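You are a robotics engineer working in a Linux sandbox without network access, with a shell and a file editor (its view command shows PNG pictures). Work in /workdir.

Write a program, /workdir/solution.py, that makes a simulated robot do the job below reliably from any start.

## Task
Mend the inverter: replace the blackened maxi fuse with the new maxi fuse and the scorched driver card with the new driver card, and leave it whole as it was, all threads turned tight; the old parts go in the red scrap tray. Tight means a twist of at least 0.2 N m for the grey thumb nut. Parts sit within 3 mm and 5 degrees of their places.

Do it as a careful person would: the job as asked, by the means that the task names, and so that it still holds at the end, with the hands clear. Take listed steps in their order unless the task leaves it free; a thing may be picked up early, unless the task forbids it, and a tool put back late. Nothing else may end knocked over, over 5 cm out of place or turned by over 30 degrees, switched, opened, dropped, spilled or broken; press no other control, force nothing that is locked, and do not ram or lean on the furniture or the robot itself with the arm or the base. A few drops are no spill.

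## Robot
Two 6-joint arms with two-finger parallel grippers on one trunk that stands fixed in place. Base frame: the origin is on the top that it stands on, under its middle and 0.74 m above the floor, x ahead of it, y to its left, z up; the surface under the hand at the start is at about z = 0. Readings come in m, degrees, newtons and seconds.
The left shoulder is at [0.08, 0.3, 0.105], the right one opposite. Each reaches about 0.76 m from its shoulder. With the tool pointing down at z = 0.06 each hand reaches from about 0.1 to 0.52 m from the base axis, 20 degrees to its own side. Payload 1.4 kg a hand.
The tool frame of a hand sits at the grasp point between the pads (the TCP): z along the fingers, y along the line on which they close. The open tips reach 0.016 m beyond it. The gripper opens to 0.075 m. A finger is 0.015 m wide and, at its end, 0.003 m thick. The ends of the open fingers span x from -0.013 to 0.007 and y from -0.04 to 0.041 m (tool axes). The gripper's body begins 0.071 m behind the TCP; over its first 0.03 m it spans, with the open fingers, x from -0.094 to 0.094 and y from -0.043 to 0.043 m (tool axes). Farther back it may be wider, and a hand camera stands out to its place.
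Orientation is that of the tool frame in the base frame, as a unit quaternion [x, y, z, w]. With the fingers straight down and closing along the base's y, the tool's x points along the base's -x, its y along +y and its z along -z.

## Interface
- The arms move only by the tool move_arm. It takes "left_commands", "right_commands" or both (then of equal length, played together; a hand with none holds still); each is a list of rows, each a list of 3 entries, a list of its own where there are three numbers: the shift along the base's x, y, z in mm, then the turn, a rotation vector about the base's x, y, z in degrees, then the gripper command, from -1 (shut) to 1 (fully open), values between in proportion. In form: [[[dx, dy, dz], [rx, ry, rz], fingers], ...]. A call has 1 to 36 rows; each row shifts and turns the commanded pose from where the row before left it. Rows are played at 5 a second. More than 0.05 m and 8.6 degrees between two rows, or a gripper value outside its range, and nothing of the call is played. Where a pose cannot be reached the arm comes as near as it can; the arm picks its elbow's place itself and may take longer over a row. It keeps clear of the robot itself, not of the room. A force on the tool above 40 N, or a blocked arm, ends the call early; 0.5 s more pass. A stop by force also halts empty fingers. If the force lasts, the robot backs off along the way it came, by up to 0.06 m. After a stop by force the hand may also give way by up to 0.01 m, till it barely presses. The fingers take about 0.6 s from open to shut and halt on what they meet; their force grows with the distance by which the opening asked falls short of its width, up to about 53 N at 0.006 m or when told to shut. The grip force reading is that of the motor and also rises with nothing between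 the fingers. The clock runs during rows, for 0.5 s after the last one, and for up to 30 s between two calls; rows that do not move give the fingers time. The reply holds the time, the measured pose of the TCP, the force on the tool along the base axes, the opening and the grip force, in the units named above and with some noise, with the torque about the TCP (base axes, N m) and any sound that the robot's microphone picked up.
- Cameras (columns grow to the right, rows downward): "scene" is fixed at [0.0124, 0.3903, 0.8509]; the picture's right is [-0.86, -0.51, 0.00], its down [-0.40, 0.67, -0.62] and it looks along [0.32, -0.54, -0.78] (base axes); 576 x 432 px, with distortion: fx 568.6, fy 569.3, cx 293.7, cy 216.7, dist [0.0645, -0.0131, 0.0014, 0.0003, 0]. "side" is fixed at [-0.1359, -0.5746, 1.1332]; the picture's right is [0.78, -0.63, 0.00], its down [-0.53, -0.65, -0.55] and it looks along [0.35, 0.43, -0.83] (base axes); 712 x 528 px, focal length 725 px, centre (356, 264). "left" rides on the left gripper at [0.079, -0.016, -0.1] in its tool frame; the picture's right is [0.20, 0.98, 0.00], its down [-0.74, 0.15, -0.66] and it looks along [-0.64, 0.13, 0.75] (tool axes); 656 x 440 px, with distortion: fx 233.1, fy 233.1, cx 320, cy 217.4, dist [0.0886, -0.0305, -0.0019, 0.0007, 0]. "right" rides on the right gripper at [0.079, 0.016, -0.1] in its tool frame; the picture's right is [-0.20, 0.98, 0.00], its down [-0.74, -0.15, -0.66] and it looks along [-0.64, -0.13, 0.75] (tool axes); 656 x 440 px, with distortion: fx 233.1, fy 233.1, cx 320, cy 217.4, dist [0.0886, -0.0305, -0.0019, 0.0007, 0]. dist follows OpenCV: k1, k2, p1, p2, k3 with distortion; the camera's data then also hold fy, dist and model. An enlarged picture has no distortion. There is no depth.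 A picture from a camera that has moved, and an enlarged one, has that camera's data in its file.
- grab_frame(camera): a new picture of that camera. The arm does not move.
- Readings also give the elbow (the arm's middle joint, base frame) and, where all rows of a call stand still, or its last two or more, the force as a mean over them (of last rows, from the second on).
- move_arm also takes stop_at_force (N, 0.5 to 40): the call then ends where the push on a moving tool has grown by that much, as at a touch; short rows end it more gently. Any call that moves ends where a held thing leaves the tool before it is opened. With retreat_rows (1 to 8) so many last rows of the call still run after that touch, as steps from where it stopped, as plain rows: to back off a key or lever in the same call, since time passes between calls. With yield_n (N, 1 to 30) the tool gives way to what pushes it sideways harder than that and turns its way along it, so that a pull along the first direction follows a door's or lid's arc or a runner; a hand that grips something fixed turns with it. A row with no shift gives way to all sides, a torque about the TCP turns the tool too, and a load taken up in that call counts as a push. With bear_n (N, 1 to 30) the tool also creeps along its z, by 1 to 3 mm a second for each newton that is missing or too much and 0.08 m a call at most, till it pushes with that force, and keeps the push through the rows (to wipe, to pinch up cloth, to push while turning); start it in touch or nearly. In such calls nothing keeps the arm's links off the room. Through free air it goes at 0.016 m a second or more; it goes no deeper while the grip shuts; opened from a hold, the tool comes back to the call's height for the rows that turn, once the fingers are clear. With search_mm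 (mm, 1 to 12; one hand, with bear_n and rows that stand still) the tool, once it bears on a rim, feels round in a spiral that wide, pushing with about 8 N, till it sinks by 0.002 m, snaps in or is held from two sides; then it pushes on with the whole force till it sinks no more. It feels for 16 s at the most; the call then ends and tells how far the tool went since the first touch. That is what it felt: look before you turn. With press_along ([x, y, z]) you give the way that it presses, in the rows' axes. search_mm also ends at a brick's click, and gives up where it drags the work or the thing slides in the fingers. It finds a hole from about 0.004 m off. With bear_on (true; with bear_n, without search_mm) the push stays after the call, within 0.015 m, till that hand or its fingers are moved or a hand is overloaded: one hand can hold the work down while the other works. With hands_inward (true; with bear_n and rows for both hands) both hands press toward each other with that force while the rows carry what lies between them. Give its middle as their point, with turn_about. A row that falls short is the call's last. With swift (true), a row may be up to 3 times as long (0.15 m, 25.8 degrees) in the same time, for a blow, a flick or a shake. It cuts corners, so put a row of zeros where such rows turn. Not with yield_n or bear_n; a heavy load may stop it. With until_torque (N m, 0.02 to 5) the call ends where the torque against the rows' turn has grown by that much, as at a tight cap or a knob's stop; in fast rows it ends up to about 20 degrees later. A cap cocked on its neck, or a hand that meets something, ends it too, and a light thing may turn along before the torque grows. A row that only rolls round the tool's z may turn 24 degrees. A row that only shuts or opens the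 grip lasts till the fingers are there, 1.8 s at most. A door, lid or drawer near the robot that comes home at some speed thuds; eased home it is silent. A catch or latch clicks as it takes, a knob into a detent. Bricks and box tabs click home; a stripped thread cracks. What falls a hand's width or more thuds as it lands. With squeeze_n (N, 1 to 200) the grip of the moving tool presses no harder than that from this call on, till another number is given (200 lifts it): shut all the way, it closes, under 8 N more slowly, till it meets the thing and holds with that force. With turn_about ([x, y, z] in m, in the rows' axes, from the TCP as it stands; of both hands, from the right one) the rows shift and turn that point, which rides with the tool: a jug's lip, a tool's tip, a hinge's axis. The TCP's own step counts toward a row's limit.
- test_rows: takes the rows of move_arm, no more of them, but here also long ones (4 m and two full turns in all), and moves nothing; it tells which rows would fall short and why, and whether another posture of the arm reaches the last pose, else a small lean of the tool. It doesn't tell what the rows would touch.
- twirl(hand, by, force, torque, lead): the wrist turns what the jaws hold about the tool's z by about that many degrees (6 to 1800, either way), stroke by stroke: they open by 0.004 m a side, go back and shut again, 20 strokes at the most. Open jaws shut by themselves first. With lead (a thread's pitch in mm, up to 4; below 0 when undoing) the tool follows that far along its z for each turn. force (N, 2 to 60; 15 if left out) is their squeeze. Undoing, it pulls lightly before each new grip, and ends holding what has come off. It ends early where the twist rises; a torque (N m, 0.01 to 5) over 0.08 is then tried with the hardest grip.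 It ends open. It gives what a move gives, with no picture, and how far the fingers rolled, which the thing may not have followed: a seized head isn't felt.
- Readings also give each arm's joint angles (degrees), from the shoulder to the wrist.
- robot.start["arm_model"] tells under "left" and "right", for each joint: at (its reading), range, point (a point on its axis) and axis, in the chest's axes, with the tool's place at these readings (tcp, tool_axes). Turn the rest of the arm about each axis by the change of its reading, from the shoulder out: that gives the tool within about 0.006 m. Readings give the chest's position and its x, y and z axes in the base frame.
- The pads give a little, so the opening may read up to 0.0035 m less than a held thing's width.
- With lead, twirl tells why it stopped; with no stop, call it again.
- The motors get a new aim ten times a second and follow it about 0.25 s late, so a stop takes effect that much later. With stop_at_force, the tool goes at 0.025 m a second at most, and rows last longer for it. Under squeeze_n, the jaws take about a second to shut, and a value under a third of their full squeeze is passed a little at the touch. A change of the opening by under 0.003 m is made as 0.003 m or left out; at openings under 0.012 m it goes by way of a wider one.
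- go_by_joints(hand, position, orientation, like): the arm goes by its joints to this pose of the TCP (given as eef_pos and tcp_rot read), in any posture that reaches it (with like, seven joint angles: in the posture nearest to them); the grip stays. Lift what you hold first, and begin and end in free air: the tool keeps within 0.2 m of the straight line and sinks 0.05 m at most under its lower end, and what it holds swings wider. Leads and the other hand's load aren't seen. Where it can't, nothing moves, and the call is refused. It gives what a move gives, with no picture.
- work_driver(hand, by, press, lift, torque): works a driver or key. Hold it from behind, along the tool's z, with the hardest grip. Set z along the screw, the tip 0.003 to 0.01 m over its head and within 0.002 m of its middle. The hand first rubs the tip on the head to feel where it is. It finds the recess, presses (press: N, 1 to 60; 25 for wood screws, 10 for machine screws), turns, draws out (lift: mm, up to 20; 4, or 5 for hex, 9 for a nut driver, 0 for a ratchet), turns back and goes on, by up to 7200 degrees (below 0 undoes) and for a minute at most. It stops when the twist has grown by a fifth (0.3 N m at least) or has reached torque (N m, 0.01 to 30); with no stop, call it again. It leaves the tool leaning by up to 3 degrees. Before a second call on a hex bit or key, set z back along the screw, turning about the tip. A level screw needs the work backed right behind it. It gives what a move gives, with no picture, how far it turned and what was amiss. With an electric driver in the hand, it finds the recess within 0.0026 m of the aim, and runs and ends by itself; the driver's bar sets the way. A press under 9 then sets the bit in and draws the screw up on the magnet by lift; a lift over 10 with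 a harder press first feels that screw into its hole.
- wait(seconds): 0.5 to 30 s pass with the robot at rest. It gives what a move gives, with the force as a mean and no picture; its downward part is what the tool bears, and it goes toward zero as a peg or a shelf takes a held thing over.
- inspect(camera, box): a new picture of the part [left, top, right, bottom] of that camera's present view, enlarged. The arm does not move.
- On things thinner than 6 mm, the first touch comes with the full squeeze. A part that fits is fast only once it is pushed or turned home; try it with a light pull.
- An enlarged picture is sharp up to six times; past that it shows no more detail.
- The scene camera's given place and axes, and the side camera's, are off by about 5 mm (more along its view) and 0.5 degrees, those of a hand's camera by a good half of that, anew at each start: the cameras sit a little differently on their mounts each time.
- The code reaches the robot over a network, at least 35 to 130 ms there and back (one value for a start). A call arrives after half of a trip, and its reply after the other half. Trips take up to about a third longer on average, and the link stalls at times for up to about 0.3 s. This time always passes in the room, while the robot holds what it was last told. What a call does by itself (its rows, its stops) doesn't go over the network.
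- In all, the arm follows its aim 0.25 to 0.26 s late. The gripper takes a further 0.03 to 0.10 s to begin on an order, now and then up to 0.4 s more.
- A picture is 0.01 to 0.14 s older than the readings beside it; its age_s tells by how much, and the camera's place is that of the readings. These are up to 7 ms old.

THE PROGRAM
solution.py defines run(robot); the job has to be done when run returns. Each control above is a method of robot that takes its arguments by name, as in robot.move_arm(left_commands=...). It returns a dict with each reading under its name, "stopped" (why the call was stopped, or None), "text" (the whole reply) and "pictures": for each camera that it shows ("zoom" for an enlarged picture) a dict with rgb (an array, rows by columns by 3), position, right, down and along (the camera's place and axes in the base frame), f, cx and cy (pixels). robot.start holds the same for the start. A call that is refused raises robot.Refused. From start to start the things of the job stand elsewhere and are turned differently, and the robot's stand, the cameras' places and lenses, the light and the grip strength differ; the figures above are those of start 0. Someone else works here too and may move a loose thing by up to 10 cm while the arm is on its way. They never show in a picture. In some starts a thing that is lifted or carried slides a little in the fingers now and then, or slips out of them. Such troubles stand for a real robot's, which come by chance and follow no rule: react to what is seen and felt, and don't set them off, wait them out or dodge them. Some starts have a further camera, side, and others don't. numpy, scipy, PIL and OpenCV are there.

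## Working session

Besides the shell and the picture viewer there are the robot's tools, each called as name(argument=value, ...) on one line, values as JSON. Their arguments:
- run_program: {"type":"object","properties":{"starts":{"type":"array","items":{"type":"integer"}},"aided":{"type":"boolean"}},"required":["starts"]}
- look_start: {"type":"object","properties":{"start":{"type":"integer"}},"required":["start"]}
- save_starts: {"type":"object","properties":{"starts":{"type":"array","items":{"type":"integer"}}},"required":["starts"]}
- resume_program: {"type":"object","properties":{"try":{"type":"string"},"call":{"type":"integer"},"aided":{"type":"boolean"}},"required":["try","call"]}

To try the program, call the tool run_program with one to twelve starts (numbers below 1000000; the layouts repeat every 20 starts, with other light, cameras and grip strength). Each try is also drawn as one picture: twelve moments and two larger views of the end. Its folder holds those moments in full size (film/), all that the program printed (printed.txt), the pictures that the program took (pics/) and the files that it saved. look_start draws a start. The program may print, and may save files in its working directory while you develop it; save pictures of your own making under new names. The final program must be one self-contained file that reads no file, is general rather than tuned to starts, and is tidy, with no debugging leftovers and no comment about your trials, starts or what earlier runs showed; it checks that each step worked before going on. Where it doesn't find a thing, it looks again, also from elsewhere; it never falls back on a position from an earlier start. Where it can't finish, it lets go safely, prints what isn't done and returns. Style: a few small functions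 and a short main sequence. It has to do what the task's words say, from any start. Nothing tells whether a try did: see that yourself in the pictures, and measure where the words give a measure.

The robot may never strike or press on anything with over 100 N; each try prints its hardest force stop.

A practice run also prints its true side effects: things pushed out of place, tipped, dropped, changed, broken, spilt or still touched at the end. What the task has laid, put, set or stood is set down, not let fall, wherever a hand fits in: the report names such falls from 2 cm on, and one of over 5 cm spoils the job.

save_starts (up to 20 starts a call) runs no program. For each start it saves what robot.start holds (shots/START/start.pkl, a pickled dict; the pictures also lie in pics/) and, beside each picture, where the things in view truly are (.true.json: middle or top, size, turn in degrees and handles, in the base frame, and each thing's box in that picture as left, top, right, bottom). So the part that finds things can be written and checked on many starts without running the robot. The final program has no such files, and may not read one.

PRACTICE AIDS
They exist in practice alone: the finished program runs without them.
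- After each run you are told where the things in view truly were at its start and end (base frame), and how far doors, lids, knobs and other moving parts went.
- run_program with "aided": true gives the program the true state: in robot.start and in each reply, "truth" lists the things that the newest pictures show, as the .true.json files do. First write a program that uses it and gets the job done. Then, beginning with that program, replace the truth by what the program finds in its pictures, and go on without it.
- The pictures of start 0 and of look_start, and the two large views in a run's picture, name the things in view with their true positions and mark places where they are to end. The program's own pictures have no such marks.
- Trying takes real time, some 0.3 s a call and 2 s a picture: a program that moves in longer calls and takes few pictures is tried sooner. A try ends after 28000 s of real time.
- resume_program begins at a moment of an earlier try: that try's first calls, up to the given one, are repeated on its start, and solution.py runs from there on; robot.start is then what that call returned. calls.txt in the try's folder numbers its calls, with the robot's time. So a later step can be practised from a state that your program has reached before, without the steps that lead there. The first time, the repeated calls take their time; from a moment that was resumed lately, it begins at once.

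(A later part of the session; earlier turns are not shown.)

```bash
cd /workdir && head -c 29000 dev/job.py
```

```text
ROOM = [box((0, 0), (900, 900), -7), box((50, 0), (162, 382), 2),
        Solid(np.array([(x, y, z) for x, z in ((222, 0), (415, 0), (415, 265)) for y in (-260, 260)])),
        box((0, -770), (900, 100), 900), Solid(block(200, 200, 900, 250) + (235, 625, 0))]
FIXTURES = ([box((x, y), half, 22) for x in (-62, 177) for y, half in ((-165, (9, 19)), (-240, (5, 25)))]
            + [box((138, 245), (35, 50), 12), box((0, 5), (63, 104), 32), box((27, 0), (22, 75), 52)]
            + [box(pin, (4, 4), 72) for pin in PINS])
PILLARS = [box(stud, (4, 4), 87) for stud in STUDS]
PARKING = {COVER: (-12, 245, 82), GUARD: (138, 245, 28)}


def obstacles(*apart):
    return [thing for thing in ROOM + FIXTURES + PILLARS + [thing for thing in THINGS if not thing.lost] if thing not in apart]


def descent(hand, frame):
    """A pose, and those on the way down to it."""
    return [frame] + [hand.eased(shifted(frame, Z * up)) for up in np.arange(SAFE - frame[2, 3], 5, -28)]

# ---------------------------------------------------------------- looking


def withdraw(hand):
    """Park an arm beside its end of the board."""
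    foot = hand.placed[:3, 3]
    aside = max(0, hand.side * foot[1] + (440 if hand.side > 0 else 285))
    place = foot + (max(205 ** 2 - aside ** 2, 70 ** 2) ** .5, -hand.side * aside, 45)
    if norm(hand.place - place) > 40:
        hand.travel(tool(place, hand.bearing(place), 10))


def screens(thing, eye):
    """The blocks of other things that lie next to a thing or hide some of it."""
    points = apply(thing.frame, thing.wires[::5, :3])
    return [apply(other.frame, solid.points) for other in THINGS if other is not thing and not other.lost
            for solid in other.body + other.trim if norm(other.place - thing.place) < 80
            or solid.hides(apply(inv(other.frame), points), apply(inv(other.frame), eye)).any()]


def see(hand, thing, spread, tries=8):
    """Look closely for a thing near the pose that it is thought to have, and correct that pose."""
    picture = hand.zoom(thing.place, (.5 * norm(thing.size) + 2.5 * max(spread[:3])) * (2 if thing in NUTS else 1))
    fingers = hand.fingers(hand.true())
    if hand.other.load is thing:
        fingers += hand.other.fingers(thing.frame @ inv(hand.other.held))
    fingers += screens(thing, picture.frame[:3, 3])
    frame, score = thing.track(picture, thing.frame, spread, fingers, tries)
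    if score < .5 and tries:
        frame, score = max((frame, score), thing.track(picture, thing.frame, 2 * np.array(spread), fingers, 24), key=lambda found: found[1])
    if score > .3:
        thing.frame = frame
        if hand.load is thing:
            hand.held = inv(hand.true()) @ frame
    return score > .3


def hidden(hand, frame, place, *apart):
    """Whether something stands between a place and the camera of a hand at a pose."""
    way = np.linspace(place + 10 * Z, (frame @ hand.mount)[:3, 3], 24)
    return any(thing.distance(way).min() < 6 for thing in (COVER, *FIXTURES[5:7]) if thing in obstacles(*apart))


def hover(hand, place, thing=None):
    """Look down on a place, with the board in view if that can be; whether the hand has room to do so."""
    toward = heading(np.array([110, np.clip(place[1], -250, 250), 0]) - place)
    least = place[2] + max(70, norm(thing.size) * .7) if thing and not hand.load else SAFE
    outward, options = turn(Z * hand.bearing(place)) @ X, []
    for yaw, height, out in itertools.product(hand.bearing(place) + np.arange(-100, 101, 20), (least, least + 30, max(least, SAFE) + 20), (0, 50)):
        frame = hand.eased(tool((*(place + out * outward)[:2], height), yaw))
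        cost = abs(wrap(yaw - toward)) / 30 + height / 25 + out / 10 + 8 * hidden(hand, frame, place, thing)
        options.append((cost, 75, descent(hand, frame)))
    if hand.best(options, obstacles(hand.load), 20)[0] is None:
        return False
    withdraw(hand.other)
    if not hand.load:
        hand.opening(75)
    hand.travel(hand.choose(options, obstacles(hand.load), 20)[1][0])
    hand.locate()
    return True


def look_at(hands, place, thing=None):
    """Hover over a place with the nearer hand, or with the other if it is hardly farther; returns the hand that does."""
    distances = [norm(place - hand.placed[:3, 3]) for hand in hands]
    for distance, hand in sorted(zip(distances, hands), key=lambda entry: entry[0]):
        if distance < min(distances) + 220 and hover(hand, place, thing):
            return hand


def fixed_pictures(robot):
    for name in ('scene', 'side'):
        if name in robot.start['pictures']:
            data = robot.grab_frame(camera=name)['pictures'][name]
            yield Picture(data, white_balance(data['rgb'], (1.015, 1, .95)))


def views(hands, near):
    """Pictures of the table: from the hands as they are, from the fixed cameras, and from the hands round a place."""
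    for hand in sorted(hands, key=lambda hand: norm(hand.place - near)):
        yield hand.picture()
    for hand in hands:
        withdraw(hand)
    for picture in fixed_pictures(hands[0].robot):
        picture.frame = hands[0].base @ picture.frame
        yield picture
    for place in sorted(itertools.product((-230, -100, 30, 150), range(-360, 361, 120), [60]), key=lambda place: norm(place - near))[:10]:
        hand = look_at(hands, np.array(place, float))
        if hand:
            yield hand.picture()


def sightings(hands, thing):
    """Places where a thing may lie: under where it was last, then wherever a patch of its colour and size shows."""
    near, area = thing.place, np.prod(np.sort(thing.size)[1:])
    if near[2] > 0:
        yield np.r_[near[:2], apply(thing.seat, thing.middle)[2] if thing.over_seat else ground(near) + thing.height]
    for picture in views(hands, near):
        places = [np.r_[rim.mean(0), thing.height + 6] for rim in patches(picture, thing.colour(picture), thing.height + 6)
                  if .2 < cv2.contourArea(rim) / area < 2.5]
        yield from sorted((place for place in places if -385 < place[0] < 225 and norm(place - near) < (280 if near[2] > 0 else 500)),
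                          key=lambda place: norm(place - near))[:3]


def mistaken(thing, place):
    """Whether another nut lies at a place where a nut is looked for."""
    return thing in NUTS and any(norm((nut.place - place)[:2]) < 18 for nut in NUTS if nut is not thing and not nut.lost)


def make_out(hands, thing, place):
    """Look at a place from close by; whether the thing lies there or next to it."""
    for _ in range(2):
        hand = look_at(hands, place, thing)
        if not hand:
            break
        picture, fingers = hand.zoom(place, .5 * norm(thing.size) + 22), hand.fingers(hand.true())
        frame, score = thing.lying(picture, place, fingers)
        if norm((place - thing.seat[:3, 3])[:2]) < 30:
            frame, score = max((frame, score), thing.track(picture, thing.seat, [8, 8, 8, 4, 4, 6], fingers, 16), key=lambda entry: entry[1])
        place, expected = apply(frame, thing.middle), place
        if score < .25 or mistaken(thing, place):
            break
        if score > .45 and norm(place - expected) < 15 + norm(thing.size) / 10:
            thing.frame, thing.lost = frame, False
            return True
    return False


def find(hand, thing):
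    """Find how a thing lies, if that is not known."""
    hands, tried = (hand, hand.other), []
    for place in sightings(hands, thing) if thing.lost else ():
        if all(norm((place - other)[:2]) > 20 for other in tried) and not mistaken(thing, place):
            tried.append(place)
            if make_out(hands, thing, place) or len(tried) > 12:
                break
    if thing.lost:
        raise Failed(f'the {thing.name} is not to be seen')

# ---------------------------------------------------------------- taking and setting down


def close_on(hand, thing, width, opening=0):
    hand.jaws(opening)
    if abs(hand.width - width + .8) > 2.5:
        raise Failed(f'the fingers have missed the {thing.name}')
    hand.load, hand.held, hand.span, thing.lost = thing, inv(hand.true()) @ thing.frame, hand.width, False


def release(hand, by=18):
    hand.load = None
    hand.jaws(hand.width + by)


def come_down(hand, grip, over=18):
    hand.glide(shifted(grip, Z * over))
    hand.settle(shifted(grip, Z * over), 1, 1.2)
    hand.glide(grip, 5)


def reach_for(hand, thing, grip, opening, unseen):
    """Bring the open fingers round a thing, after looking from close by that it is still there, unless it may go unseen."""
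    hand.opening(opening)
    hand.travel(shifted(grip, 30 * Z))
    hand.locate()
    before, middle = thing.frame, thing.place
    if not (unseen or see(hand, thing, np.r_[abs(before[:3, :3].T) @ (5, 5, 2), 3, 3, 3])) or norm(thing.place - middle) > 15:
        return False
    yaw = angles(thing.frame[:3, :3] @ before[:3, :3].T)[2] * (thing not in NUTS)
    come_down(hand, pose(thing.place, turn(Z * yaw)) @ shifted(grip, -middle))
    return True


def take(hand, thing, grips):
    """Grip a loose thing. grips(hand, thing) gives the ways to do so, as (cost, opening, poses, width)."""
    def blind(grip):
        return hidden(hand, shifted(grip, 30 * Z), thing.place, thing)

    for again in range(3):
        if hand.load is not thing:
            find(hand, thing)
            withdraw(hand.other)
            options = [(cost + 3 * blind(frames[0]), opening, frames, width) for cost, opening, frames, width in grips(hand, thing)]
            opening, (grip, *_), width = hand.choose(options, obstacles(thing), 6)
            thing.lost = True
            if reach_for(hand, thing, grip, opening, again and blind(grip)):
                close_on(hand, thing, width)
    if hand.load is not thing:
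        raise Failed(f'the {thing.name} does not stay in its place')


def carry(hand, frame, over):
    """Carry the load to a height over a pose, then look where the hand is and how the load sits in it."""
    height = max(SAFE, 105 + hand.place[2] - hand.load.lowest(hand.load.frame))
    hand.travel(shifted(frame, Z * over) @ inv(hand.held), height)
    hand.locate()
    return see(hand, hand.load, [3, 3, 3, 3, 3, 3])


def set_down(hand, frame):
    """Set the load down so that it touches what it would touch at a pose."""
    thing = hand.load
    carry(hand, frame, 16)
    target = hand.eased(frame @ inv(hand.held))
    target = shifted(target, Z * (thing.lowest(frame) - thing.lowest(target @ hand.held)))
    hand.settle(shifted(target, Z * 16), 2, 2)
    hand.glide(shifted(target, -Z * 3), 4)
    thing.frame = shifted(frame, (thing.place - apply(frame, thing.middle)) * (X + Y))
    release(hand)
    hand.rise(SAFE)

# ---------------------------------------------------------------- the nuts


def on_knob(top, yaw):
    """The tool's pose on a nut. Its lean puts the wrist right above the nut."""
    return tool(top - 5 * Z, yaw, 15) @ pose(-8 * Z)


def headings(hand, top):
    """The headings, from least to greatest, through which the hand can turn a nut."""
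    def reach(sense):
        return list(itertools.takewhile(lambda yaw: hand.room(on_knob(top, yaw)) > 4, hand.bearing(top) + sense * np.arange(0, 130, 2)))[-1]
    return reach(-1), reach(1)


def stroke(hand, top, start, end, grip=on_knob(0 * Z, 0)):
    return [hand.joints(pose(top, turn(Z * yaw)) @ grip) for yaw in np.linspace(start, end, int(abs(end - start) / 21) + 2)[1:]]


def nearest(hands, place):
    hand = min(hands, key=lambda hand: norm(place - hand.placed[:3, 3]))
    withdraw(hand.other)
    return hand


def comes_free(hand):
    """Pull lightly, and again till what the fingers hold either comes along or holds back."""
    start = hand.true()
    for force in (5, 6, 7, 8, 9):
        hand.push(force * Z)
        risen, pull = hand.place[2] - start[2, 3], -hand.force[2]
        if risen > 11 or pull > (5.5 if risen < 3 else 10):
            break
    free = risen > 6 and pull < 9 and hand.squeeze > 8
    hand.let_up()
    if risen > 3 and not free:
        hand.glide(start, 3)
    return free


def free_spot(hand, nut):
    reserved = [box(PARKING[thing], thing.size[:2] / 2 + 25, 60) for thing in PARKING]
    options = []
    for x, y in itertools.product((118, 150, 90, -92), range(-364, 365, 28)):
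        top = np.array((x, y, 25.))
        if min(thing.distance(top) for thing in obstacles(nut, *ROOM) + reserved) > 30:
            options.append((norm(top - (118, nut.seat[1, 3], 25)) / 25, 46, [on_knob(top, hand.bearing(top))], top))
    return hand.choose(options, obstacles(nut, *ROOM[:2]), 12)[-1]


def round_nut(hand, top, yaw):
    """Bring the open fingers round a nut that is on its stud."""
    hand.opening(58)
    hand.travel(on_knob(top + 40 * Z, hand.bearing(top)))
    hand.locate()
    hand.swing(on_knob(top + 24 * Z, yaw))
    hand.locate()
    come_down(hand, on_knob(top, yaw), 24)
    hand.settle(on_knob(top, yaw), 1.8, 2.5)


def wind_back(hand, top, yaw):
    """Take the fingers round a nut to a new heading, wide open and a little raised so that they catch on nothing."""
    hand.jaws(58)
    now = hand.bearing(top) + wrap(heading(hand.true()[:3, 1]) - 90 - hand.bearing(top))
    hand.follow(stroke(hand, top + 4 * Z, now, yaw), swift=True)
    if norm(hand.place - on_knob(top, yaw)[:3, 3]) > 18:
        raise Failed('a finger has caught on a nut')
    hand.settle(on_knob(top, yaw), 1.8, 2.5)


def grip_knob(hand, nut, opening):
    hand.jaws(opening)
    if not 24 < hand.width < 28:
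        nut.lost = True
        raise Failed('the fingers have missed a nut')


def unscrew(hand, nut):
    """Turn a nut off its stud, and keep hold of it."""
    top = np.r_[nut.seat[:2, 3], min(nut.frame[2, 3], 103.5)]
    first, last = headings(hand, top)
    round_nut(hand, top, first)
    for _ in range(20):
        grip_knob(hand, nut, 21)
        top[2] = min(top[2] + (last - first) / 360, 103.5)
        hand.follow(stroke(hand, top, first, last), swift=True)
        nut.frame = pose(top)
        if top[2] > 102 and comes_free(hand):
            nut.frame = hand.true() @ inv(on_knob(0 * Z, 0))
            close_on(hand, nut, 25.8, 20)
            hand.rise(SAFE)
            return
        wind_back(hand, top, first)
    raise Failed('a nut does not come off')


def take_off(hands, nut):
    hand = nearest(hands, nut.seat[:3, 3])
    find(hand, nut)
    if nut.over_seat and not hand.load:
        unscrew(hand, nut)
    if nut.place[2] > 40:
        take(hand, nut, by_knob)
        spot = free_spot(hand, nut)
        set_down(hand, pose(spot, turn(Z * hand.bearing(spot))))


def by_knob(hand, nut):
    top = nut.frame[:3, 3]
    for turned in range(-90, 91, 15):
        grip = on_knob(top, hand.bearing(top) + turned)
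        yield abs(turned) / 30, 44, descent(hand, grip), 25.8


def start_thread(hand, nut):
    """Put the held nut on its stud and turn it till the thread holds it."""
    top = nut.seat[:3, 3] + 7 * Z
    first, last = headings(hand, top)
    hand.held = inv(hand.true()) @ pose(nut.frame[:3, 3], (hand.true() @ inv(on_knob(0 * Z, 0)))[:3, :3])
    carry(hand, pose(top, turn(Z * hand.bearing(top))), 20)
    grip = shifted(on_knob(0 * Z, 0), -(on_knob(0 * Z, 0) @ hand.held)[:3, 3])
    for offset in ((0, 0, 0), (0, 0, 0), (2, 0, 0), (-2, 0, 0), (0, 2, 0), (0, -2, 0)):
        hand.rise(top[2] + 15)
        above = pose(top + offset + 8 * Z, turn(Z * last)) @ grip
        hand.swing(shifted(above, 6 * Z))
        hand.locate()
        hand.glide(above, 4)
        hand.settle(above, .6, 1)
        hand.glide(shifted(above, -9 * Z), 2)
        hand.push(-4 * Z)
        hand.follow(stroke(hand, top + offset, last, first, grip), -4 * Z)
        hand.let_up()
        if not comes_free(hand):
            hand.load, nut.frame = None, pose(top - Z)
            return
    raise Failed('a nut does not take its thread')


def nip_up(hand, nut, top, yaw):
    """Turn a nut on by small steps, with the hardest grip; whether it is tight."""
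    grip_knob(hand, nut, 20)
    twists = []
    for step in range(10):
        hand.follow(stroke(hand, top, yaw - 2.5 * step, yaw - 2.5 * (step + 1)))
        show(hand, f'twist {hand.torque[2]:.2f}')
        twists.append(hand.torque[2])
        if step > 2 and not .2 < twists[-1] < .62:
            break
    hand.let_up()
    hand.jaws(44)
    return max(twists) > .44 and twists[-1] > .28


def tighten(hand, nut):
    """Run a nut down with a grip that slips once it seats, and then turn it tight."""
    top, seats = np.r_[nut.seat[:2, 3], nut.frame[2, 3]], False
    first, last = headings(hand, top)
    if hand.place[2] > top[2] + 20:
        round_nut(hand, top, last)
    else:
        wind_back(hand, top, last)
    for _ in range(24):
        if seats and nip_up(hand, nut, top, last):
            hand.rise(SAFE)
            return
        grip_knob(hand, nut, 23)
        top[2] = max(top[2] - (last - first) / 360, nut.seat[2, 3])
        hand.follow(stroke(hand, top, last - 10 * seats, first), swift=True)
        show(hand, f'twist {hand.torque[2]:.2f}')
        nut.frame, seats = pose(top), hand.torque[2] > .17 or top[2] == nut.seat[2, 3]
        wind_back(hand, top, last)
    raise Failed('a nut does not come tight')


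def screw_on(hands, nut):
    hand = nearest(hands, nut.seat[:3, 3])
    if hand.load or nut.lost or not nut.over_seat:
        take(hand, nut, by_knob)
        if not nut.over_seat or comes_free(hand):
            start_thread(hand, nut)
        release(hand, 19)
    tighten(hand, nut)
    if nut.frame[2, 3] > nut.seat[2, 3] + 2:
        unscrew(hand, nut)
        raise Failed('a nut has jammed before it was down')

# ---------------------------------------------------------------- the cover and the guard


def by_handle(hand, thing):
    """Ways to grip the cover or the guard, so that it reaches both its seat and its parking place."""
    width, depth = (16, 0) if thing is COVER else (13.5, 7.5)
    for yaw, pitch in itertools.product((-90, 90), range(0, 41, 5)):
        grip = tool(Z * depth, yaw, pitch)
        frames = [thing.frame, thing.seat, shifted(thing.seat, Z * 68), pose(PARKING[thing]), pose(PARKING[thing] + 60 * Z)]
        yield abs(pitch - 12) / 10, width + 20, [frame @ grip for frame in frames], width


def lift(hand, thing):
    if hand.load is not thing:
        take(hand, thing, by_handle)
        hand.locate()
        see(hand, thing, [2, 2, 2, 1, 1, 1], 2)
        hand.glide(shifted(hand.true(), Z * (68 if thing is COVER else 45)), 5)


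def lift_off(hand, thing):
    lift(hand, thing)
    set_down(hand, pose(PARKING[thing]))


def put_back(hand, thing):
    lift(hand, thing)
    carry(hand, thing.seat, 66 if thing is COVER else 22)
    hand.settle(shifted(thing.seat, Z * (66 if thing is COVER else 22)) @ inv(hand.held), 1, .7)
    for offset in ((0, 0, 0), (0, 0, 0), (2, 0, 0), (-2, 0, 0), (0, 2, 0), (0, -2, 0)):
        hand.glide(shifted(thing.seat, Z * 13) @ inv(hand.held), 5)
        hand.locate()
        see(hand, thing, [2, 2, 2, 1, 1, 1], 2)
        target = shifted(thing.seat, offset) @ inv(hand.held)
        hand.settle(shifted(target, Z * 13), .5, .5)
        hand.glide(shifted(target, -2 * Z), 2)
        hand.push(-5 * Z)
        show(hand, f'on {untwist(inv(thing.seat) @ thing.frame)}')
        if thing.frame[2, 3] < thing.seat[2, 3] + 2.5:
            hand.let_up()
            release(hand)
            hand.rise(SAFE + 10)
            return
    raise Failed(f'the {thing.name} does not go on')

# ---------------------------------------------------------------- the old parts


def upright(hand, pitch):
    """The tool's pose on the faces of a standing part, in the part's frame."""
    return tool(-6 * Z, 90 * hand.side, pitch) @ pose(-8 * Z)


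def from_own_side(hand, grip, opening):
    """Bring the open fingers round something in the chassis, keeping to the hand's own side of it."""
    hand.opening(opening)
    hand.travel(tool((grip[0, 3], grip[1, 3] - 70 * hand.side, SAFE), 90 * hand.side, 8))
    hand.locate()
    hand.glide(shifted(grip, Z * (SAFE - 15 - grip[2, 3])))
    hand.locate()
    come_down(hand, grip, 32)
    hand.settle(grip, 1.2, 2)


def hold_down(hand, keep_off):
    """Grip the stud on the hand's own side, and press the chassis against the board and its stops."""
    stud = np.array((-51, -86 * hand.side, 73))
    holds = [(abs(pitch - 45) / 10, 26, [tool(stud, 90 * hand.side, pitch) @ pose(-8 * Z)]) for pitch in range(25, 61, 5)]
    opening, (grip,) = hand.choose(holds, obstacles(*PILLARS) + keep_off, 25)
    from_own_side(hand, grip, opening)
    hand.jaws(0)
    if not 2 < hand.width < 12:
        raise Failed('the fingers have missed the stud')


def pull_out(hand, part):
    """Pull a part from its socket while the other hand holds the chassis."""
    holder, opening = hand.other, part.size[0] + 15
    grip = part.seat @ upright(hand, 12 if part is OLD_FUSE else 40)
    way = Z + (apply(grip, -TOOL) - grip[:3, 3]) / norm(TOOL)
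    way, links = way / way[2], hand.joints(grip)
    sprung = hand.true(links + hand.strain(links, 23 * way))
    withdraw(hand)
    hold_down(holder, hand.solids(grip, opening) + hand.solids(sprung, opening))
    from_own_side(hand, grip, opening)
    close_on(hand, part, part.size[0] - .4)
    holder.push(np.array((0, 17 * holder.side, -20)))
    for force in range(19, 36, 4):
        hand.push(force * way)
        if part.frame[2, 3] > part.seat[2, 3] + 12 and abs(hand.force[2]) < 10:
            break
    else:
        hand.relax()
        release(hand)
        part.frame = part.seat
    holder.relax()
    holder.jaws(26)
    hand.rise(105)
    holder.glide(holder.true() @ pose(-40 * Z))
    withdraw(holder)
    if not hand.load:
        raise Failed(f'the {part.name} does not come out')


def tray_places(hand):
    """Ways to lay the load in the tray; the cheapest leave it lying low, beside what is there already."""
    part = hand.load
    for along, turned, pitch, lean in itertools.product((-26, 26), range(-90, 91, 30), (10, 30, 50), (0, -30, 30)):
        spot = apply(TRAY.frame, along * X)
        frame = hand.eased(tool((*spot[:2], 45), hand.bearing(spot) + turned, pitch) @ pose(rotation=turn(X * lean))) @ hand.held
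        frame = shifted(frame, np.r_[(spot - apply(frame, part.middle))[:2], 12 - part.lowest(frame)])
        taken = any(norm((other.place - spot)[:2]) < 25 for other in (OLD_FUSE, OLD_CARD) if other is not part)
        grip = frame @ inv(hand.held)
        yield apply(frame, part.middle)[2] / 3 + abs(turned) / 90 + 5 * taken, hand.width + 18, descent(hand, grip), frame


def discard(hand):
    part = hand.load
    TRAY.lost = TRAY.lost or not (hover(hand, TRAY.place) and see(hand, TRAY, [6, 6, 3, 1, 1, 6]))
    find(hand, TRAY)
    withdraw(hand.other)
    walls = [Solid(apply(TRAY.frame, block(*half, 0, -25) + side * np.array(middle)))
             for half, middle in (((3, 45), (63, 0, 0)), ((65, 3), (0, 43, 0))) for side in (-1, 1)]
    set_down(hand, hand.choose(tray_places(hand), obstacles(TRAY, OLD_FUSE, OLD_CARD) + walls)[-1])
    part.frame = part.laid((*part.place[:2], 12 + part.height), 0, part.tilts[0])
    hover(hand, TRAY.place + 50 * Z)
    picture = hand.zoom(TRAY.place, 85)
    floor = apply(TRAY.frame, np.stack(np.broadcast_arrays(np.arange(-58, 59)[:, None], np.arange(-38, 39), -12), -1))
    covered = sample(np.float32(~TRAY.colour(picture)), picture.project(floor))[norm(floor - part.place, axis=2) < 45].sum()
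    show(hand, f'covered {covered:.0f}')
    if covered < .35 * part.size[1] * part.size[2]:
        raise Failed(f'the {part.name} is not in the tray')


def scrap(hand, part):
    if part.seated:
        pull_out(hand, part)
    discard(hand)

# ---------------------------------------------------------------- the new parts


def pinches(hand, part, lie=None):
    """Ways to pinch a lying part. The cheapest take its width and leave its top ahead and free, as it is handed over."""
    lie, width = part.frame if lie is None else lie, part.size[1]

    def way(spot, sunk, yaw, pitch):
        return descent(hand, tool(apply(lie, spot) - sunk * Z, heading(lie[:3, 2]) + yaw, pitch) @ pose((-3.5, 0, -16)))

    spots, length, sunk = ((17, 12, 6), 33.5, 3.5) if part is FUSE else ((7,), 9, 1)
    for yaw, (rank, down), pitch in itertools.product((0, 180), enumerate(spots), (35, 26, 15, 0, -12, -22)):
        cost, frames = (35 - pitch) / 15 if yaw == rank == 0 and pitch > 20 else 2 + abs(pitch) / 50, way(-down * Z, 3.5, yaw, pitch)
        for play in (14, 9):
            yield cost + rank / 2 + (14 - play) / 8, width + play, frames, width - .4
    for yaw, aside, pitch in itertools.product((90, -90, 70, -70, 110, -110), (-8.3, 8.3), (20, 0, -15, -30)):
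        yield 4 + abs(abs(yaw) - 90) / 10 + abs(pitch) / 50, length + 14, way((0, aside, -length / 2), sunk, yaw, pitch), length


def by_faces(giver):
    """Grips on the faces of a pinched part, in the part's frame, each with its gap to the fingers that pinch it."""
    part, pinching = giver.load, [Solid(points) for points in giver.fingers(giver.true())]
    for pitch, aside in itertools.product(range(12, 37, 6), (0, -1.5, -3)):
        grip = shifted(upright(giver.other, pitch), (0, (30 - pitch) / 5 + aside, 2.5))
        edges = np.vstack([Solid(points).wires(2)[:, :3] for points in giver.fingers(part.frame @ grip, part.size[0] + 18)])
        yield grip, pitch, min(solid.distance(edges).min() for solid in pinching)


def ready_to_pass(hand):
    """Whether the pinched part's top points ahead and leaves the other hand's fingers room."""
    if hand.load is FUSE and hand.held[2, 0] > 0:
        hand.held = hand.held @ pose(rotation=turn(Z * 180))
        hand.bring_load()
    return hand.held[0, 2] < -.75 and any(gap > 1.5 for *_, gap in by_faces(hand))


def better_places(hand, taker, part):
    """Ways for a hand to lay the part down; the cheapest let the taker pinch it the right way."""
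    good, tilt = 0, min(part.tilts + [-tilt for tilt in part.tilts], key=lambda tilt: abs(np.sin(np.radians(tilt)) + part.frame[2, 0]))
    for x, y in sorted(itertools.product(range(-110, 141, 25), range(-210, 181, 30)), key=norm):
        spot = apply(hand.base, (220 + x, y - 160, 0))
        spot[2] = ground(spot) + part.height
        if good < 12 and abs(spot[0] + 122) > 35 and min(thing.distance(spot) for thing in obstacles(part, *ROOM)) > 38:
            for turned in range(-105, 106, 15):
                lie = part.laid(spot, taker.bearing(spot) + turned + 180 * (tilt < 0), tilt)
                frames = descent(hand, shifted(lie @ inv(hand.held), 3 * Z))
                if min(map(hand.room, frames)) > 3 and hand.clearance(frames[0], hand.width + 18, obstacles(part)) > 0:
                    merit = taker.best(itertools.islice(pinches(taker, part, lie), 0, 4, 2), obstacles(part), 6)[1]
                    good += merit > 4
                    cramped = max(0, 210 - norm((spot - taker.placed[:3, 3])[:2])) / 25
                    yield norm([x, y]) / 100 + abs(turned) / 100 + cramped - max(merit, -3), hand.width + 18, frames, lie


def pick_up(hand, part):
    """Pinch a part as it is handed over; if it lies badly for that, either hand first lays it elsewhere."""
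    def merit(hand):
        return hand.best(pinches(hand, part), obstacles(part), 6)[1]

    for _ in range(4):
        find(hand, part)
        holder = hand.other if hand.other.load else hand
        if not holder.load and merit(hand) < 0:
            withdraw(hand)
            holder = max(hand, hand.other, key=merit)
        take(holder, part, pinches)
        holder.glide(shifted(holder.true(), 30 * Z), 6)
        if holder is hand and ready_to_pass(hand):
            return
        set_down(holder, holder.choose(better_places(holder, hand, part), obstacles(part), 7)[-1])
    raise Failed(f'the {part.name} cannot be taken the right way')


def hand_over(giver, taker):
    """Pass a part from a pinch by its width to a grip by its faces."""
    part = giver.load
    pitch = 30 + np.degrees(np.arcsin(giver.held[2, 2]))
    meetings = [(out / 10, 50, [giver.eased(giver.base @ tool((175 + out, -50 - aside, 120), 100, pitch))])
                for out, aside in ((0, 0), (25, 10), (50, 25), (70, 40))]
    giver.travel(giver.choose(meetings, obstacles(part), 15)[1][0])
    see(giver, part, [3, 1, 3, 1, 6, 1], 4)
    opening = part.size[0] + 18
    options = [(pitch / 12 - min(gap, 5), opening, [part.frame @ shifted(grip, back * Z) for back in (0, 60)], grip)
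               for grip, pitch, gap in by_faces(giver)]
    grip = taker.choose(options, obstacles(part))[-1]
    taker.opening(opening)
    taker.travel(part.frame @ shifted(grip, 60 * Z), 170)
    for back, spread, tries in ((60, 10, 30), (26, 4, 10), (16, 2, 4), (0, 2, 4)):
        taker.glide(part.frame @ shifted(grip, back * Z), max(4, back / 4))
        if not see(taker, part, [spread] * 3 + [spread / 5] * 3, tries):
            raise Failed(f'the {part.
```

```bash
cd /workdir && sed -n 340,460p dev/core.py
```

```text
                     for z, inset in {(top, bevel), (top - bevel, 0), (bottom + bevel, 0), (bottom, bevel)}
                     for a in (-1, 1) for b in (-1, 1) for angle in np.linspace(0, np.pi / 2, 4 if radius else 1)])


def box(middle, half, top):
    return Solid(block(*half, top, -100) + (*middle[:2], 0))


class Rod:
    def __init__(self, ends, radius):
        (self.start, self.end), self.axis, self.radius = ends, ends[1] - ends[0], radius

    def distance(self, points):
        along = np.clip((points - self.start) @ self.axis / (self.axis @ self.axis), 0, 1)
        return norm(points - self.start - along[:, None] * self.axis, axis=1) - self.radius


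def finger(width, side, levels):
    """Points on a finger at some levels along the tool's z."""
    points = []
    for z in levels:
        back, thick = np.interp(-z, [-16, 30, 45, 49], [4, 51, 74, 95]), np.interp(-z, [-16, 8, 55], [3, 6, 21])
        points += [(x, side * (width / 2 + y), z) for x in np.linspace(-back, 7, 2 + int(back / 12)) for y in (0, thick)]
    return np.array(points)


@functools.lru_cache
def hand_shape(width):
    """Points on each finger, the body, the camera, its stalk and the motor, in the tool's frame."""
    def grid(*axes):
        return np.array(list(itertools.product(*axes)), float)

    return [*(finger(width, side, np.r_[16:-50:-8.125, -63]) for side in (-1, 1)),
            grid((-94, -69, -44, -18, 7), (-43, -22, 0, 22, 43), (-66, -88)), grid((66, 98), (-30, 0, 30), (-126, -94)),
            grid(range(-10, 70, 12), (-5, 5), (-120, -112)), grid((-90, -44, -14), (-30, 0, 30), range(-112, -240, -28))]

# ---------------------------------------------------------------- a hand


class Failed(Exception):
    """A step that did not work."""


class Hand:
    """One arm, moved by true poses in the inverter's frame.

    The motors' readings are mapped to true poses by a Kalman filter that each picture of the board updates. Its
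    state is the joints' offsets, a twist at the foot, a twist at the tool, and a local twist that fades with travel.
    """
    SPREAD = np.r_[[2.5] * 6, 10, 10, 5, 1, 1, 1.5, 3, 3, 4, .5, .5, .5, 1.2, 1.2, 1.2, .25, .25, .25]

    def __init__(self, robot, name):
        self.robot, self.name, self.side = robot, name, 1 if name == 'right' else -1
        self.foot = pose((60, -300 * self.side, 105))
        self.placed, self.other, self.load, self.held, self.span = self.foot, None, None, None, 0
        self.errors, self.doubt = np.zeros(24), np.diag(self.SPREAD ** 2)
        self.band, self.slack, self.grip, self.q = DEAD_BAND, np.zeros(6), 1., None
        self.aim, self.barred, self.gains = [], [], np.ones(3)
        self.read(robot.start)
        self.command = self.q
        self.lens = Picture(robot.start['pictures'][name])
        self.mount = inv(self.foot @ forward(self.side, self.q)) @ self.lens.frame

    def read(self, reply):
        self.reply = reply
        reading = pose(1000 * np.array(reply[self.name + '_eef_pos']),
                       Rotation.from_quat(reply[self.name + '_tcp_rot']).as_matrix())
        before, self.q = self.q, inverse(self.side, inv(self.foot) @ reading)
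        self.width = 1000 * reply[self.name + '_width']
        self.force = np.array(reply[self.name + '_wrist_force'])
        self.torque = np.array(reply[self.name + '_ft_torque'])
        self.squeeze = reply[self.name + '_finger_force']
        if before is not None:
            self.slack = np.clip(self.slack + self.q - before, -PLAY, PLAY)
            keep = np.r_[np.ones(18), np.full(6, np.exp(-norm(self.q - before) / 120))]
            self.errors = self.errors * keep
            self.band = DEAD_BAND + (self.band - DEAD_BAND) * keep[-1]
            self.doubt = self.doubt * np.outer(keep, keep) + np.diag((1 - keep ** 2) * self.SPREAD ** 2)
        self.bring_load()

    def bring_load(self):
        if self.load:
            self.load.frame = self.true() @ self.held

    def true(self, q=None, errors=None):
        q, errors = self.q if q is None else q, self.errors if errors is None else errors
        arm = forward(self.side, q - np.clip(self.slack + q - self.q, -PLAY, PLAY) + errors[:6])
        return self.placed @ twist(errors[6:12]) @ arm @ twist(errors[12:18] + errors[18:])

    def joints(self, frame):
        """Motor angles for a true pose, before the gears' play."""
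        arm = inv(self.placed @ twist(self.errors[6:12])) @ frame @ inv(twist(self.errors[12:18] + self.errors[18:]))
        return inverse(self.side, arm) - self.errors[:6]

    @property
    def base(self):
        return self.placed @ inv(self.foot)

    @property
    def place(self):
        return self.true()[:3, 3]

    # ---- moving

    def commands(self, path):
        """Commands that draw the joints along a path, each leading by the joint's play and dead band."""
        lead, slack, last, result = self.command - self.q, self.slack, self.q - self.slack, []
        for q in path:
            lead = np.clip(lead + 15 * (q - last), *self.band)
            slack = np.clip(slack + 3 * (q - last), -PLAY, PLAY)
            result.append(q + slack + lead)
            last = q
        return result

    def play(self, commands, rest=2, first=0, **options):
        """Send joint commands as rows of the tool's pose; returns why the arm stopped early, if it did."""
        still = [[0, 0, 0], [0, 0, 0], self.grip]
        rows, before, scale = [still] * first, forward(self.side, self.command), 3 if options.get('swift') else 1
        for self.command in np.clip(np.reshape(commands, (-1, 6)), LOW + .5, HIGH - .5):
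            after = forward(self.side, self.command)
            shift, rotation = after[:3, 3] - before[:3, 3], angles(after[:3, :3] @ before[:3, :3].T)
```

```bash
cd /workdir && tail -c +28700 dev/job.py; echo ------; cat dev/dbg.py
```

```text
e @ shifted(grip, 60 * Z), 170)
    for back, spread, tries in ((60, 10, 30), (26, 4, 10), (16, 2, 4), (0, 2, 4)):
        taker.glide(part.frame @ shifted(grip, back * Z), max(4, back / 4))
        if not see(taker, part, [spread] * 3 + [spread / 5] * 3, tries):
            raise Failed(f'the {part.name} is not seen in the other hand')
        if back < 20:
            taker.settle(part.frame @ shifted(grip, back * Z), 1, 1.5)
    close_on(taker, part, part.size[0] - .4)
    release(giver)
    giver.glide(giver.true() @ pose(-50 * Z))
    withdraw(giver)
    see(taker, part, [3, 4, 4, 4, 3, 3], 24)


def over_socket(hand, part, offset):
    """Bring the held part's tip onto the mouth of its socket."""
    socket = SOCKETS[part]
    depth = socket.seat[2, 3] - part.lowest(part.seat)
    hand.glide(shifted(part.seat, Z * (depth + 7)) @ inv(hand.held), 5)
    socket.frame = socket.seat
    see(hand, socket, [2, 2, .4, .3, .3, 1], 0)
    target = shifted(socket.frame @ inv(socket.seat) @ part.seat, offset) @ inv(hand.held)
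    hand.settle(shifted(target, Z * (depth + 7)), .5, .8)
    hand.glide(shifted(target, Z * depth), 2)


def press_in(hand, part):
    """Press the held part down, harder and harder while it sinks into its socket; whether it has snapped in."""
    for force in (6, 11, 16, 21, 26, 30):
        hand.push(-force * Z)
        show(hand, f'in {untwist(inv(part.seat) @ part.frame)} {truth(hand.robot, part.name[4:])}')
        snapped = 'snap' in hand.reply['text']
        if snapped or force > 6 and part.lowest(part.frame) > SOCKETS[part].frame[2, 3] - 2.5:
            break
    if snapped:
        hand.push(-20 * Z)
    hand.let_up()
    return snapped


def plug(hand, part):
    """Push the held part home in its socket, and try it with a light pull."""
    carry(hand, part.seat, 30)
    for x, y in ((0, 1.2), (-1, 1.2), (0, 2.4), (0, 0), (1, 1.2), (-1, 2.4), (-1, 0), (0, 3.6), (0, -1.2), (-2, 1.2)):
        over_socket(hand, part, (x, y, 0))
        show(hand, f'at {untwist(inv(SOCKETS[part].frame @ inv(SOCKETS[part].seat) @ part.seat) @ part.frame)} {truth(hand.robot, part.name[4:])}')
        snapped = press_in(hand, part)
        see(hand, part, [2, 2, 2, 2, 1, 1])
        ray, sunk = apply(part.frame, -30 * Z) - (hand.true() @ hand.mount)[:3, 3], SOCKETS[part].frame[2, 3] - part.lowest(part.frame)
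        if abs(sunk) < 3 and not snapped:
            hand.held = inv(hand.true()) @ shifted(part.frame, ray * sunk / ray[2])
        elif not comes_free(hand):
            if not snapped:
                press_in(hand, part)
            release(hand, 10)
            part.frame = part.seat
            hand.rise(SAFE)
            return
    raise Failed(f'the {part.name} does not go in')


def fit_new(left, right, part):
    if left.load is not part or abs(left.held[1, 0]) < .8:
        pick_up(right, part)
        hand_over(right, left)
    plug(left, part)

# ---------------------------------------------------------------- the start


def get_ready(hands):
    """Find the board, and calibrate each hand's camera and joints on it."""
    board, count = max(map(find_board, fixed_pictures(hands[0].robot)), key=lambda found: found[1])
    if count < 80:
        raise Failed('the board is not to be seen')
    for hand in hands:
        hand.placed = inv(board) @ hand.foot
    for hand, y in zip(hands, (260, -470)):
        for x, yaw in ((-20, 0), (30, 30), (-50, -30), (60, -30)):
            hand.travel(tool((x, y, 135), yaw))
            if hand.calibrate():
                break
        hand.opening(75)
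        for x, yaw in ((0, 10), (40, 30), (60, -20)):
            hand.swing(tool((x, -240 * hand.side, 150), yaw * hand.side))
            hand.balance()
            if hand.locate():
                break
        else:
            raise Failed(f'the {hand.name} camera does not show the board')


def survey(hand):
    for thing in (TRAY, FUSE, CARD):
        find(hand, thing)


def recover(hand):
    """Bring a hand back into free air after a step has failed."""
    hand.relax()
    if not hand.load and hand.squeeze > 5:
        hand.jaws(hand.width + 14)
    hand.rise(SAFE)


def attempt(hands, step, *arguments):
    """Do a step, and again from where things stand if it fails; whether it worked."""
    for _ in range(6):
        try:
            step(*arguments)
            return True
        except Failed as trouble:
            print(f'Trouble: {trouble}.')
            for hand in sorted(hands, key=lambda hand: -hand.place[2]):
                with contextlib.suppress(Failed):
                    recover(hand)
    return False


def plan(left, right):
    for thing in (TRAY, FUSE, CARD):
        thing.frame, thing.lost = pose((-60, -220, -99)), True
    return [('find the board', get_ready, (left, right)),
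            ('look round', survey, right),
            *[('take a nut off', take_off, (left, right), nut) for nut in NUTS],
            ('take the cover off', lift_off, left, COVER),
            ('take the guard off', lift_off, left, GUARD),
            ('scrap the old fuse', scrap, left, OLD_FUSE),
            ('fit the new fuse', fit_new, left, right, FUSE),
            ('scrap the old card', scrap, right, OLD_CARD),
            ('fit the new card', fit_new, left, right, CARD),
            ('put the guard back', put_back, left, GUARD),
            ('put the cover back', put_back, left, COVER),
            *[('screw a nut on', screw_on, (left, right), nut) for nut in NUTS]]


def spare_places(hand):
    """Ways to lay the load, as it is held, on a free part of the table."""
    thing = hand.load
    for x, y, turned in itertools.product(range(-260, 170, 40), range(-440, 441, 40), (-90, 0, 90)):
        spot = np.array((x, y, 30.))
        frame = tool(spot, hand.bearing(spot) + turned, 15) @ hand.held
        frame = shifted(frame, Z * (ground(spot) - thing.lowest(frame)))
        if min(other.distance(apply(frame, thing.middle)) for other in obstacles(thing, *ROOM)) > norm(thing.size) / 2:
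            yield norm(spot - hand.place) / 100, hand.width + 18, descent(hand, frame @ inv(hand.held)), frame


def finish(hand):
    """Lay down what a hand still holds, and park it."""
    with contextlib.suppress(Failed):
        if hand.load:
            set_down(hand, hand.choose(spare_places(hand), obstacles(hand.load))[-1])
        withdraw(hand)


def run(robot):
    left, right = Hand(robot, 'left'), Hand(robot, 'right')
    left.other, right.other = right, left
    steps = plan(left, right)
    while steps and attempt((left, right), *steps[0][1:]):
        steps.pop(0)
    finish(left)
    finish(right)
    print('Not done: ' + ', '.join(step[0] for step in steps) + '.' if steps else 'The inverter is mended.')
------

# ---- development only
import pickle, time, builtins, traceback, glob
np.set_printoptions(precision=1, suppress=True, linewidth=220)
LOG = []; HANDS = {}; MARKS = {}; JOB = {}; DEPTH = [0]
TRACE = open('trace.txt', 'w', buffering=1)
def print(*a, **k):
    builtins.print(*a, file=TRACE, **k)
    if str(a[0]).startswith('Trouble'): builtins.print(JOB.get('step'), LOG[-1]['n'], *a)
def say(*a): builtins.print(*a); print(*a)
class Spy:
    def __init__(s, robot):
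        s._r = robot; s.start = robot.start; s.Refused = robot.Refused; s.n = 0; s.tag = ''; s.last = robot.start
    def __getattr__(s, name):
        def call(**kw):
            try: r = getattr(s._r, name)(**kw)
            except s.Refused as ex: s.n += 1; print(s.n, 'REFUSED', name, str(ex)[:200]); raise
            s.n += 1
            if 'time' in r: s.last = r
            e = {k: v for k, v in r.items() if k != 'pictures'}
            e['pics'] = {c: dict(p, rgb=cv2.imencode('.png', p['rgb'])[1].tobytes()) for c, p in r.get('pictures', {}).items()}
            e.update(call=name, kw=kw, n=s.n, tag=s.tag, hands={k: dict(true=h.true(), mount=h.mount, q=h.q, width=h.width, command=h.command, band=h.band, gains=h.gains) for k, h in HANDS.items()})
            x = [l for l in r.get('text', '').split('\n') if l and not l.startswith(('time', 'left_', 'right_', 'chest', 'stops so far', 'hardest')) and 'allow a turn' not in l]
            if x and name not in ('grab_frame', 'inspect'): print(s.n, '!!', name, ' | '.join(x)[:260])
            LOG.append(e)
            return r
        return call
def show(h, note='', target=None):
    T = h.true(); s = f'{h.robot.n} {note} {h.name[0]} p{T[:3,3]}'
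    if target is not None: s += f' e{(T[:3,3]-target[:3,3])}{angles(T[:3,:3]@target[:3,:3].T)}'
    print(s, 'F', h.force, 'lag', h.command - h.q, 'w %.1f' % h.width, h.squeeze)
def thing(robot, name): return [t for t in robot.last.get('truth', []) if name in t['name']]
def truth(robot, name):
    name = {'fuse': 'new maxi', 'card': 'new driver'}.get(name, name)
    return [np.round(1000 * np.array(t.get('centre', t.get('top'))) - JOB['origin'], 1).tolist() + [t['yaw'], t.get('tilt')] for t in thing(robot, name)]
def traced(cls, name, after):
    f = getattr(cls, name)
    def g(s, *a, **k):
        DEPTH[0] += 1
        try: r = f(s, *a, **k)
        finally: DEPTH[0] -= 1
        after(s, r, *a, **k); return r
    setattr(cls, name, g)
traced(Hand, '__init__', lambda h, r, *a: HANDS.update({h.name: h}))
traced(Hand, 'locate', lambda h, r: print(h.robot.n, 'fix', h.name[0], h.count, h.surprise))
traced(Hand, 'calibrate', lambda h, r: print(h.robot.n, 'cal', r, h.cal.round(2).tolist()))
traced(Hand, 'settle', lambda h, r, f, *a, **k: show(h, f'settle {r}', h.eased(f)))
traced(Hand, 'glide', lambda h, r, f, *a, **k: DEPTH[0] or show(h, 'glide', h.eased(f)))
traced(Hand, 'travel', lambda h, r, f, *a, **k: show(h, 'travel', h.eased(f)))
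traced(Hand, 'push', lambda h, r, f, *a, **k: show(h, f'push {np.array(f)}'))
traced(Hand, 'jaws', lambda h, r, w: show(h, f'jaws {w:.0f}'))
traced(Hand, 'best', lambda h, r, *a, **k: setattr(h, 'gap', (r[1] + r[0][0], r[0][0]) if r[0] else (0, 0)))
traced(Hand, 'choose', lambda h, r, *a, **k: print('chose gap %.1f cost %.1f' % h.gap, r[0], 'yaw %.0f pitch %.0f' % (heading(r[1][0][:3, 1]) - 90, np.degrees(np.arcsin(-r[1][0][2, 0]))), r[1][0][:3, 3], r[2:] if len(r) > 2 and np.ndim(r[2]) < 2 else ''))
def _seen(t, r, picture, f, *a, **k):
    if DEPTH[0]: return
    LOG[-1]['seen'] = ((THINGS + list(SOCKETS.values())).index(t), r[0], picture.frame, r[1], f); f = f if np.ndim(f) == 2 else pose(f)
    print(LOG[-1]['n'], 'seen', t.name, '%.2f' % r[1], untwist(r[0]), 'change', apply(r[0], t.middle) - apply(f, t.middle), angles(r[0][:3, :3] @ f[:3, :3].T))
traced(Thing, 'track', _seen); traced(Thing, 'lying', _seen)
def state():
    ix = lambda t: None if t is None else THINGS.index(t)
    return pickle.dumps(({k: {a: (ix(b) if a == 'load' else b) for a, b in h.__dict__.items() if a not in ('robot', 'lens', 'reply', 'other')} for k, h in HANDS.items()},
                         [{a: b for a, b in t.__dict__.items() if a in ('frame', 'lost')} for t in THINGS], JOB))
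def mark(robot, label=''):
    MARKS[robot.n] = state(); print('==== mark', robot.n, label, 't=%.0f' % robot.last['time'])
def marked(name):
    f = globals()[name]
    def g(h, *a):
        JOB['time'] = h.robot.last['time']; mark(h.robot, name); return f(h, *a)
    globals()[name] = g
for _n in ('plug', 'hand_over', 'discard', 'start_thread', 'tighten'): marked(_n)
def dump(robot):
    MARKS[robot.n] = state(); pickle.dump(LOG, open('log.pkl', 'wb')); pickle.dump(MARKS, open('marks.pkl', 'wb'))
def load_state(robot):
    """Find the mark that matches the resumed moment."""
    t = robot.start['time']; qs = {k: Hand(robot, k).q for k in ('left', 'right')}; found = []
    for d in sorted(glob.glob('/workdir/runs/*/marks.pkl'), reverse=True):
        for n, blob in pickle.load(open(d, 'rb')).items():
            try: hs, ths, job = pickle.loads(blob)
            except ValueError: continue
            if len(hs) == 2 and 'step' in job and job['step'] is not None and 'q' in hs['left']:
                found.append((max(abs(h['q'] - qs[k]).max() for k, h in hs.items()) + abs(job.get('time', 0) - t) / 20, d, n, hs, ths, job))
    miss, d, n, hs, ths, job = min(found, key=lambda f: f[0])
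    say('resumed', d[14:], n, 'miss %.2f' % miss, 'time', t, job['time']); return n, hs, ths, job
def resume(robot):
    n, hs, ths, job = load_state(robot); robot.n = n; JOB.update(job)
    for k in hs:
        h = Hand.__new__(Hand); h.aim, h.barred, h.gains = [], [], np.ones(3); h.__dict__.update(hs[k]); h.robot = robot; HANDS[k] = h
        h.load = None if h.load is None else THINGS[h.load]
        h.lens = Picture(robot._r.grab_frame(camera=k)['pictures'][k]); robot.n += 1; h.read(robot.start)
    HANDS['left'].other, HANDS['right'].other = HANDS['right'], HANDS['left']
    return ths
def develop(robot, last=99, extra=None):
    robot = Spy(robot)
    try:
        if robot.start['time'] > 1:
            robot.start = dict(robot.start); pics = {}
            for c in ('left', 'right', 'scene'): pics[c] = robot._r.grab_frame(camera=c)['pictures'][c]
            robot.start['pictures'] = pics
            ths = resume(robot); robot.n += 3; L, R = HANDS['left'], HANDS['right']; steps = plan(L, R)
            for t, d in zip(THINGS, ths): t.frame = d['frame']; t.lost = d.get('lost', False)
            if 'v' not in JOB: JOB['step'] += 1; JOB['v'] = 2
        else:
            L, R = Hand(robot, 'left'), Hand(robot, 'right'); L.other, R.other = R, L; steps = plan(L, R); JOB['step'] = 0; JOB['v'] = 2
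        for k in range(JOB['step'], min(last, len(steps))):
            JOB['step'] = k; JOB['time'] = robot.last['time']; mark(robot, f'step {k} {steps[k][0]}')
            if not attempt((L, R), *steps[k][1:]): raise Failed('gave up')
            JOB['step'] = k + 1; o = inv(L.base)[:3, 3]; JOB['origin'] = np.array([np.round((o[0] - 25) / 50) * 50 + 25, np.round(o[1] / 50) * 50, 0])
        JOB['time'] = robot.last['time']; mark(robot, 'end')
        if extra: extra(robot, L, R)
        elif last > 50: finish(L); finish(R)
        say('done', robot.n, robot.last['time'], 'cpu %.0f' % time.process_time())
    except Exception as ex:
        print(traceback.format_exc()); say('FAILED step', JOB.get('step'), 'call', robot.n, repr(ex)[:200])
    finally: JOB['time'] = robot.last['time']; dump(robot)
```

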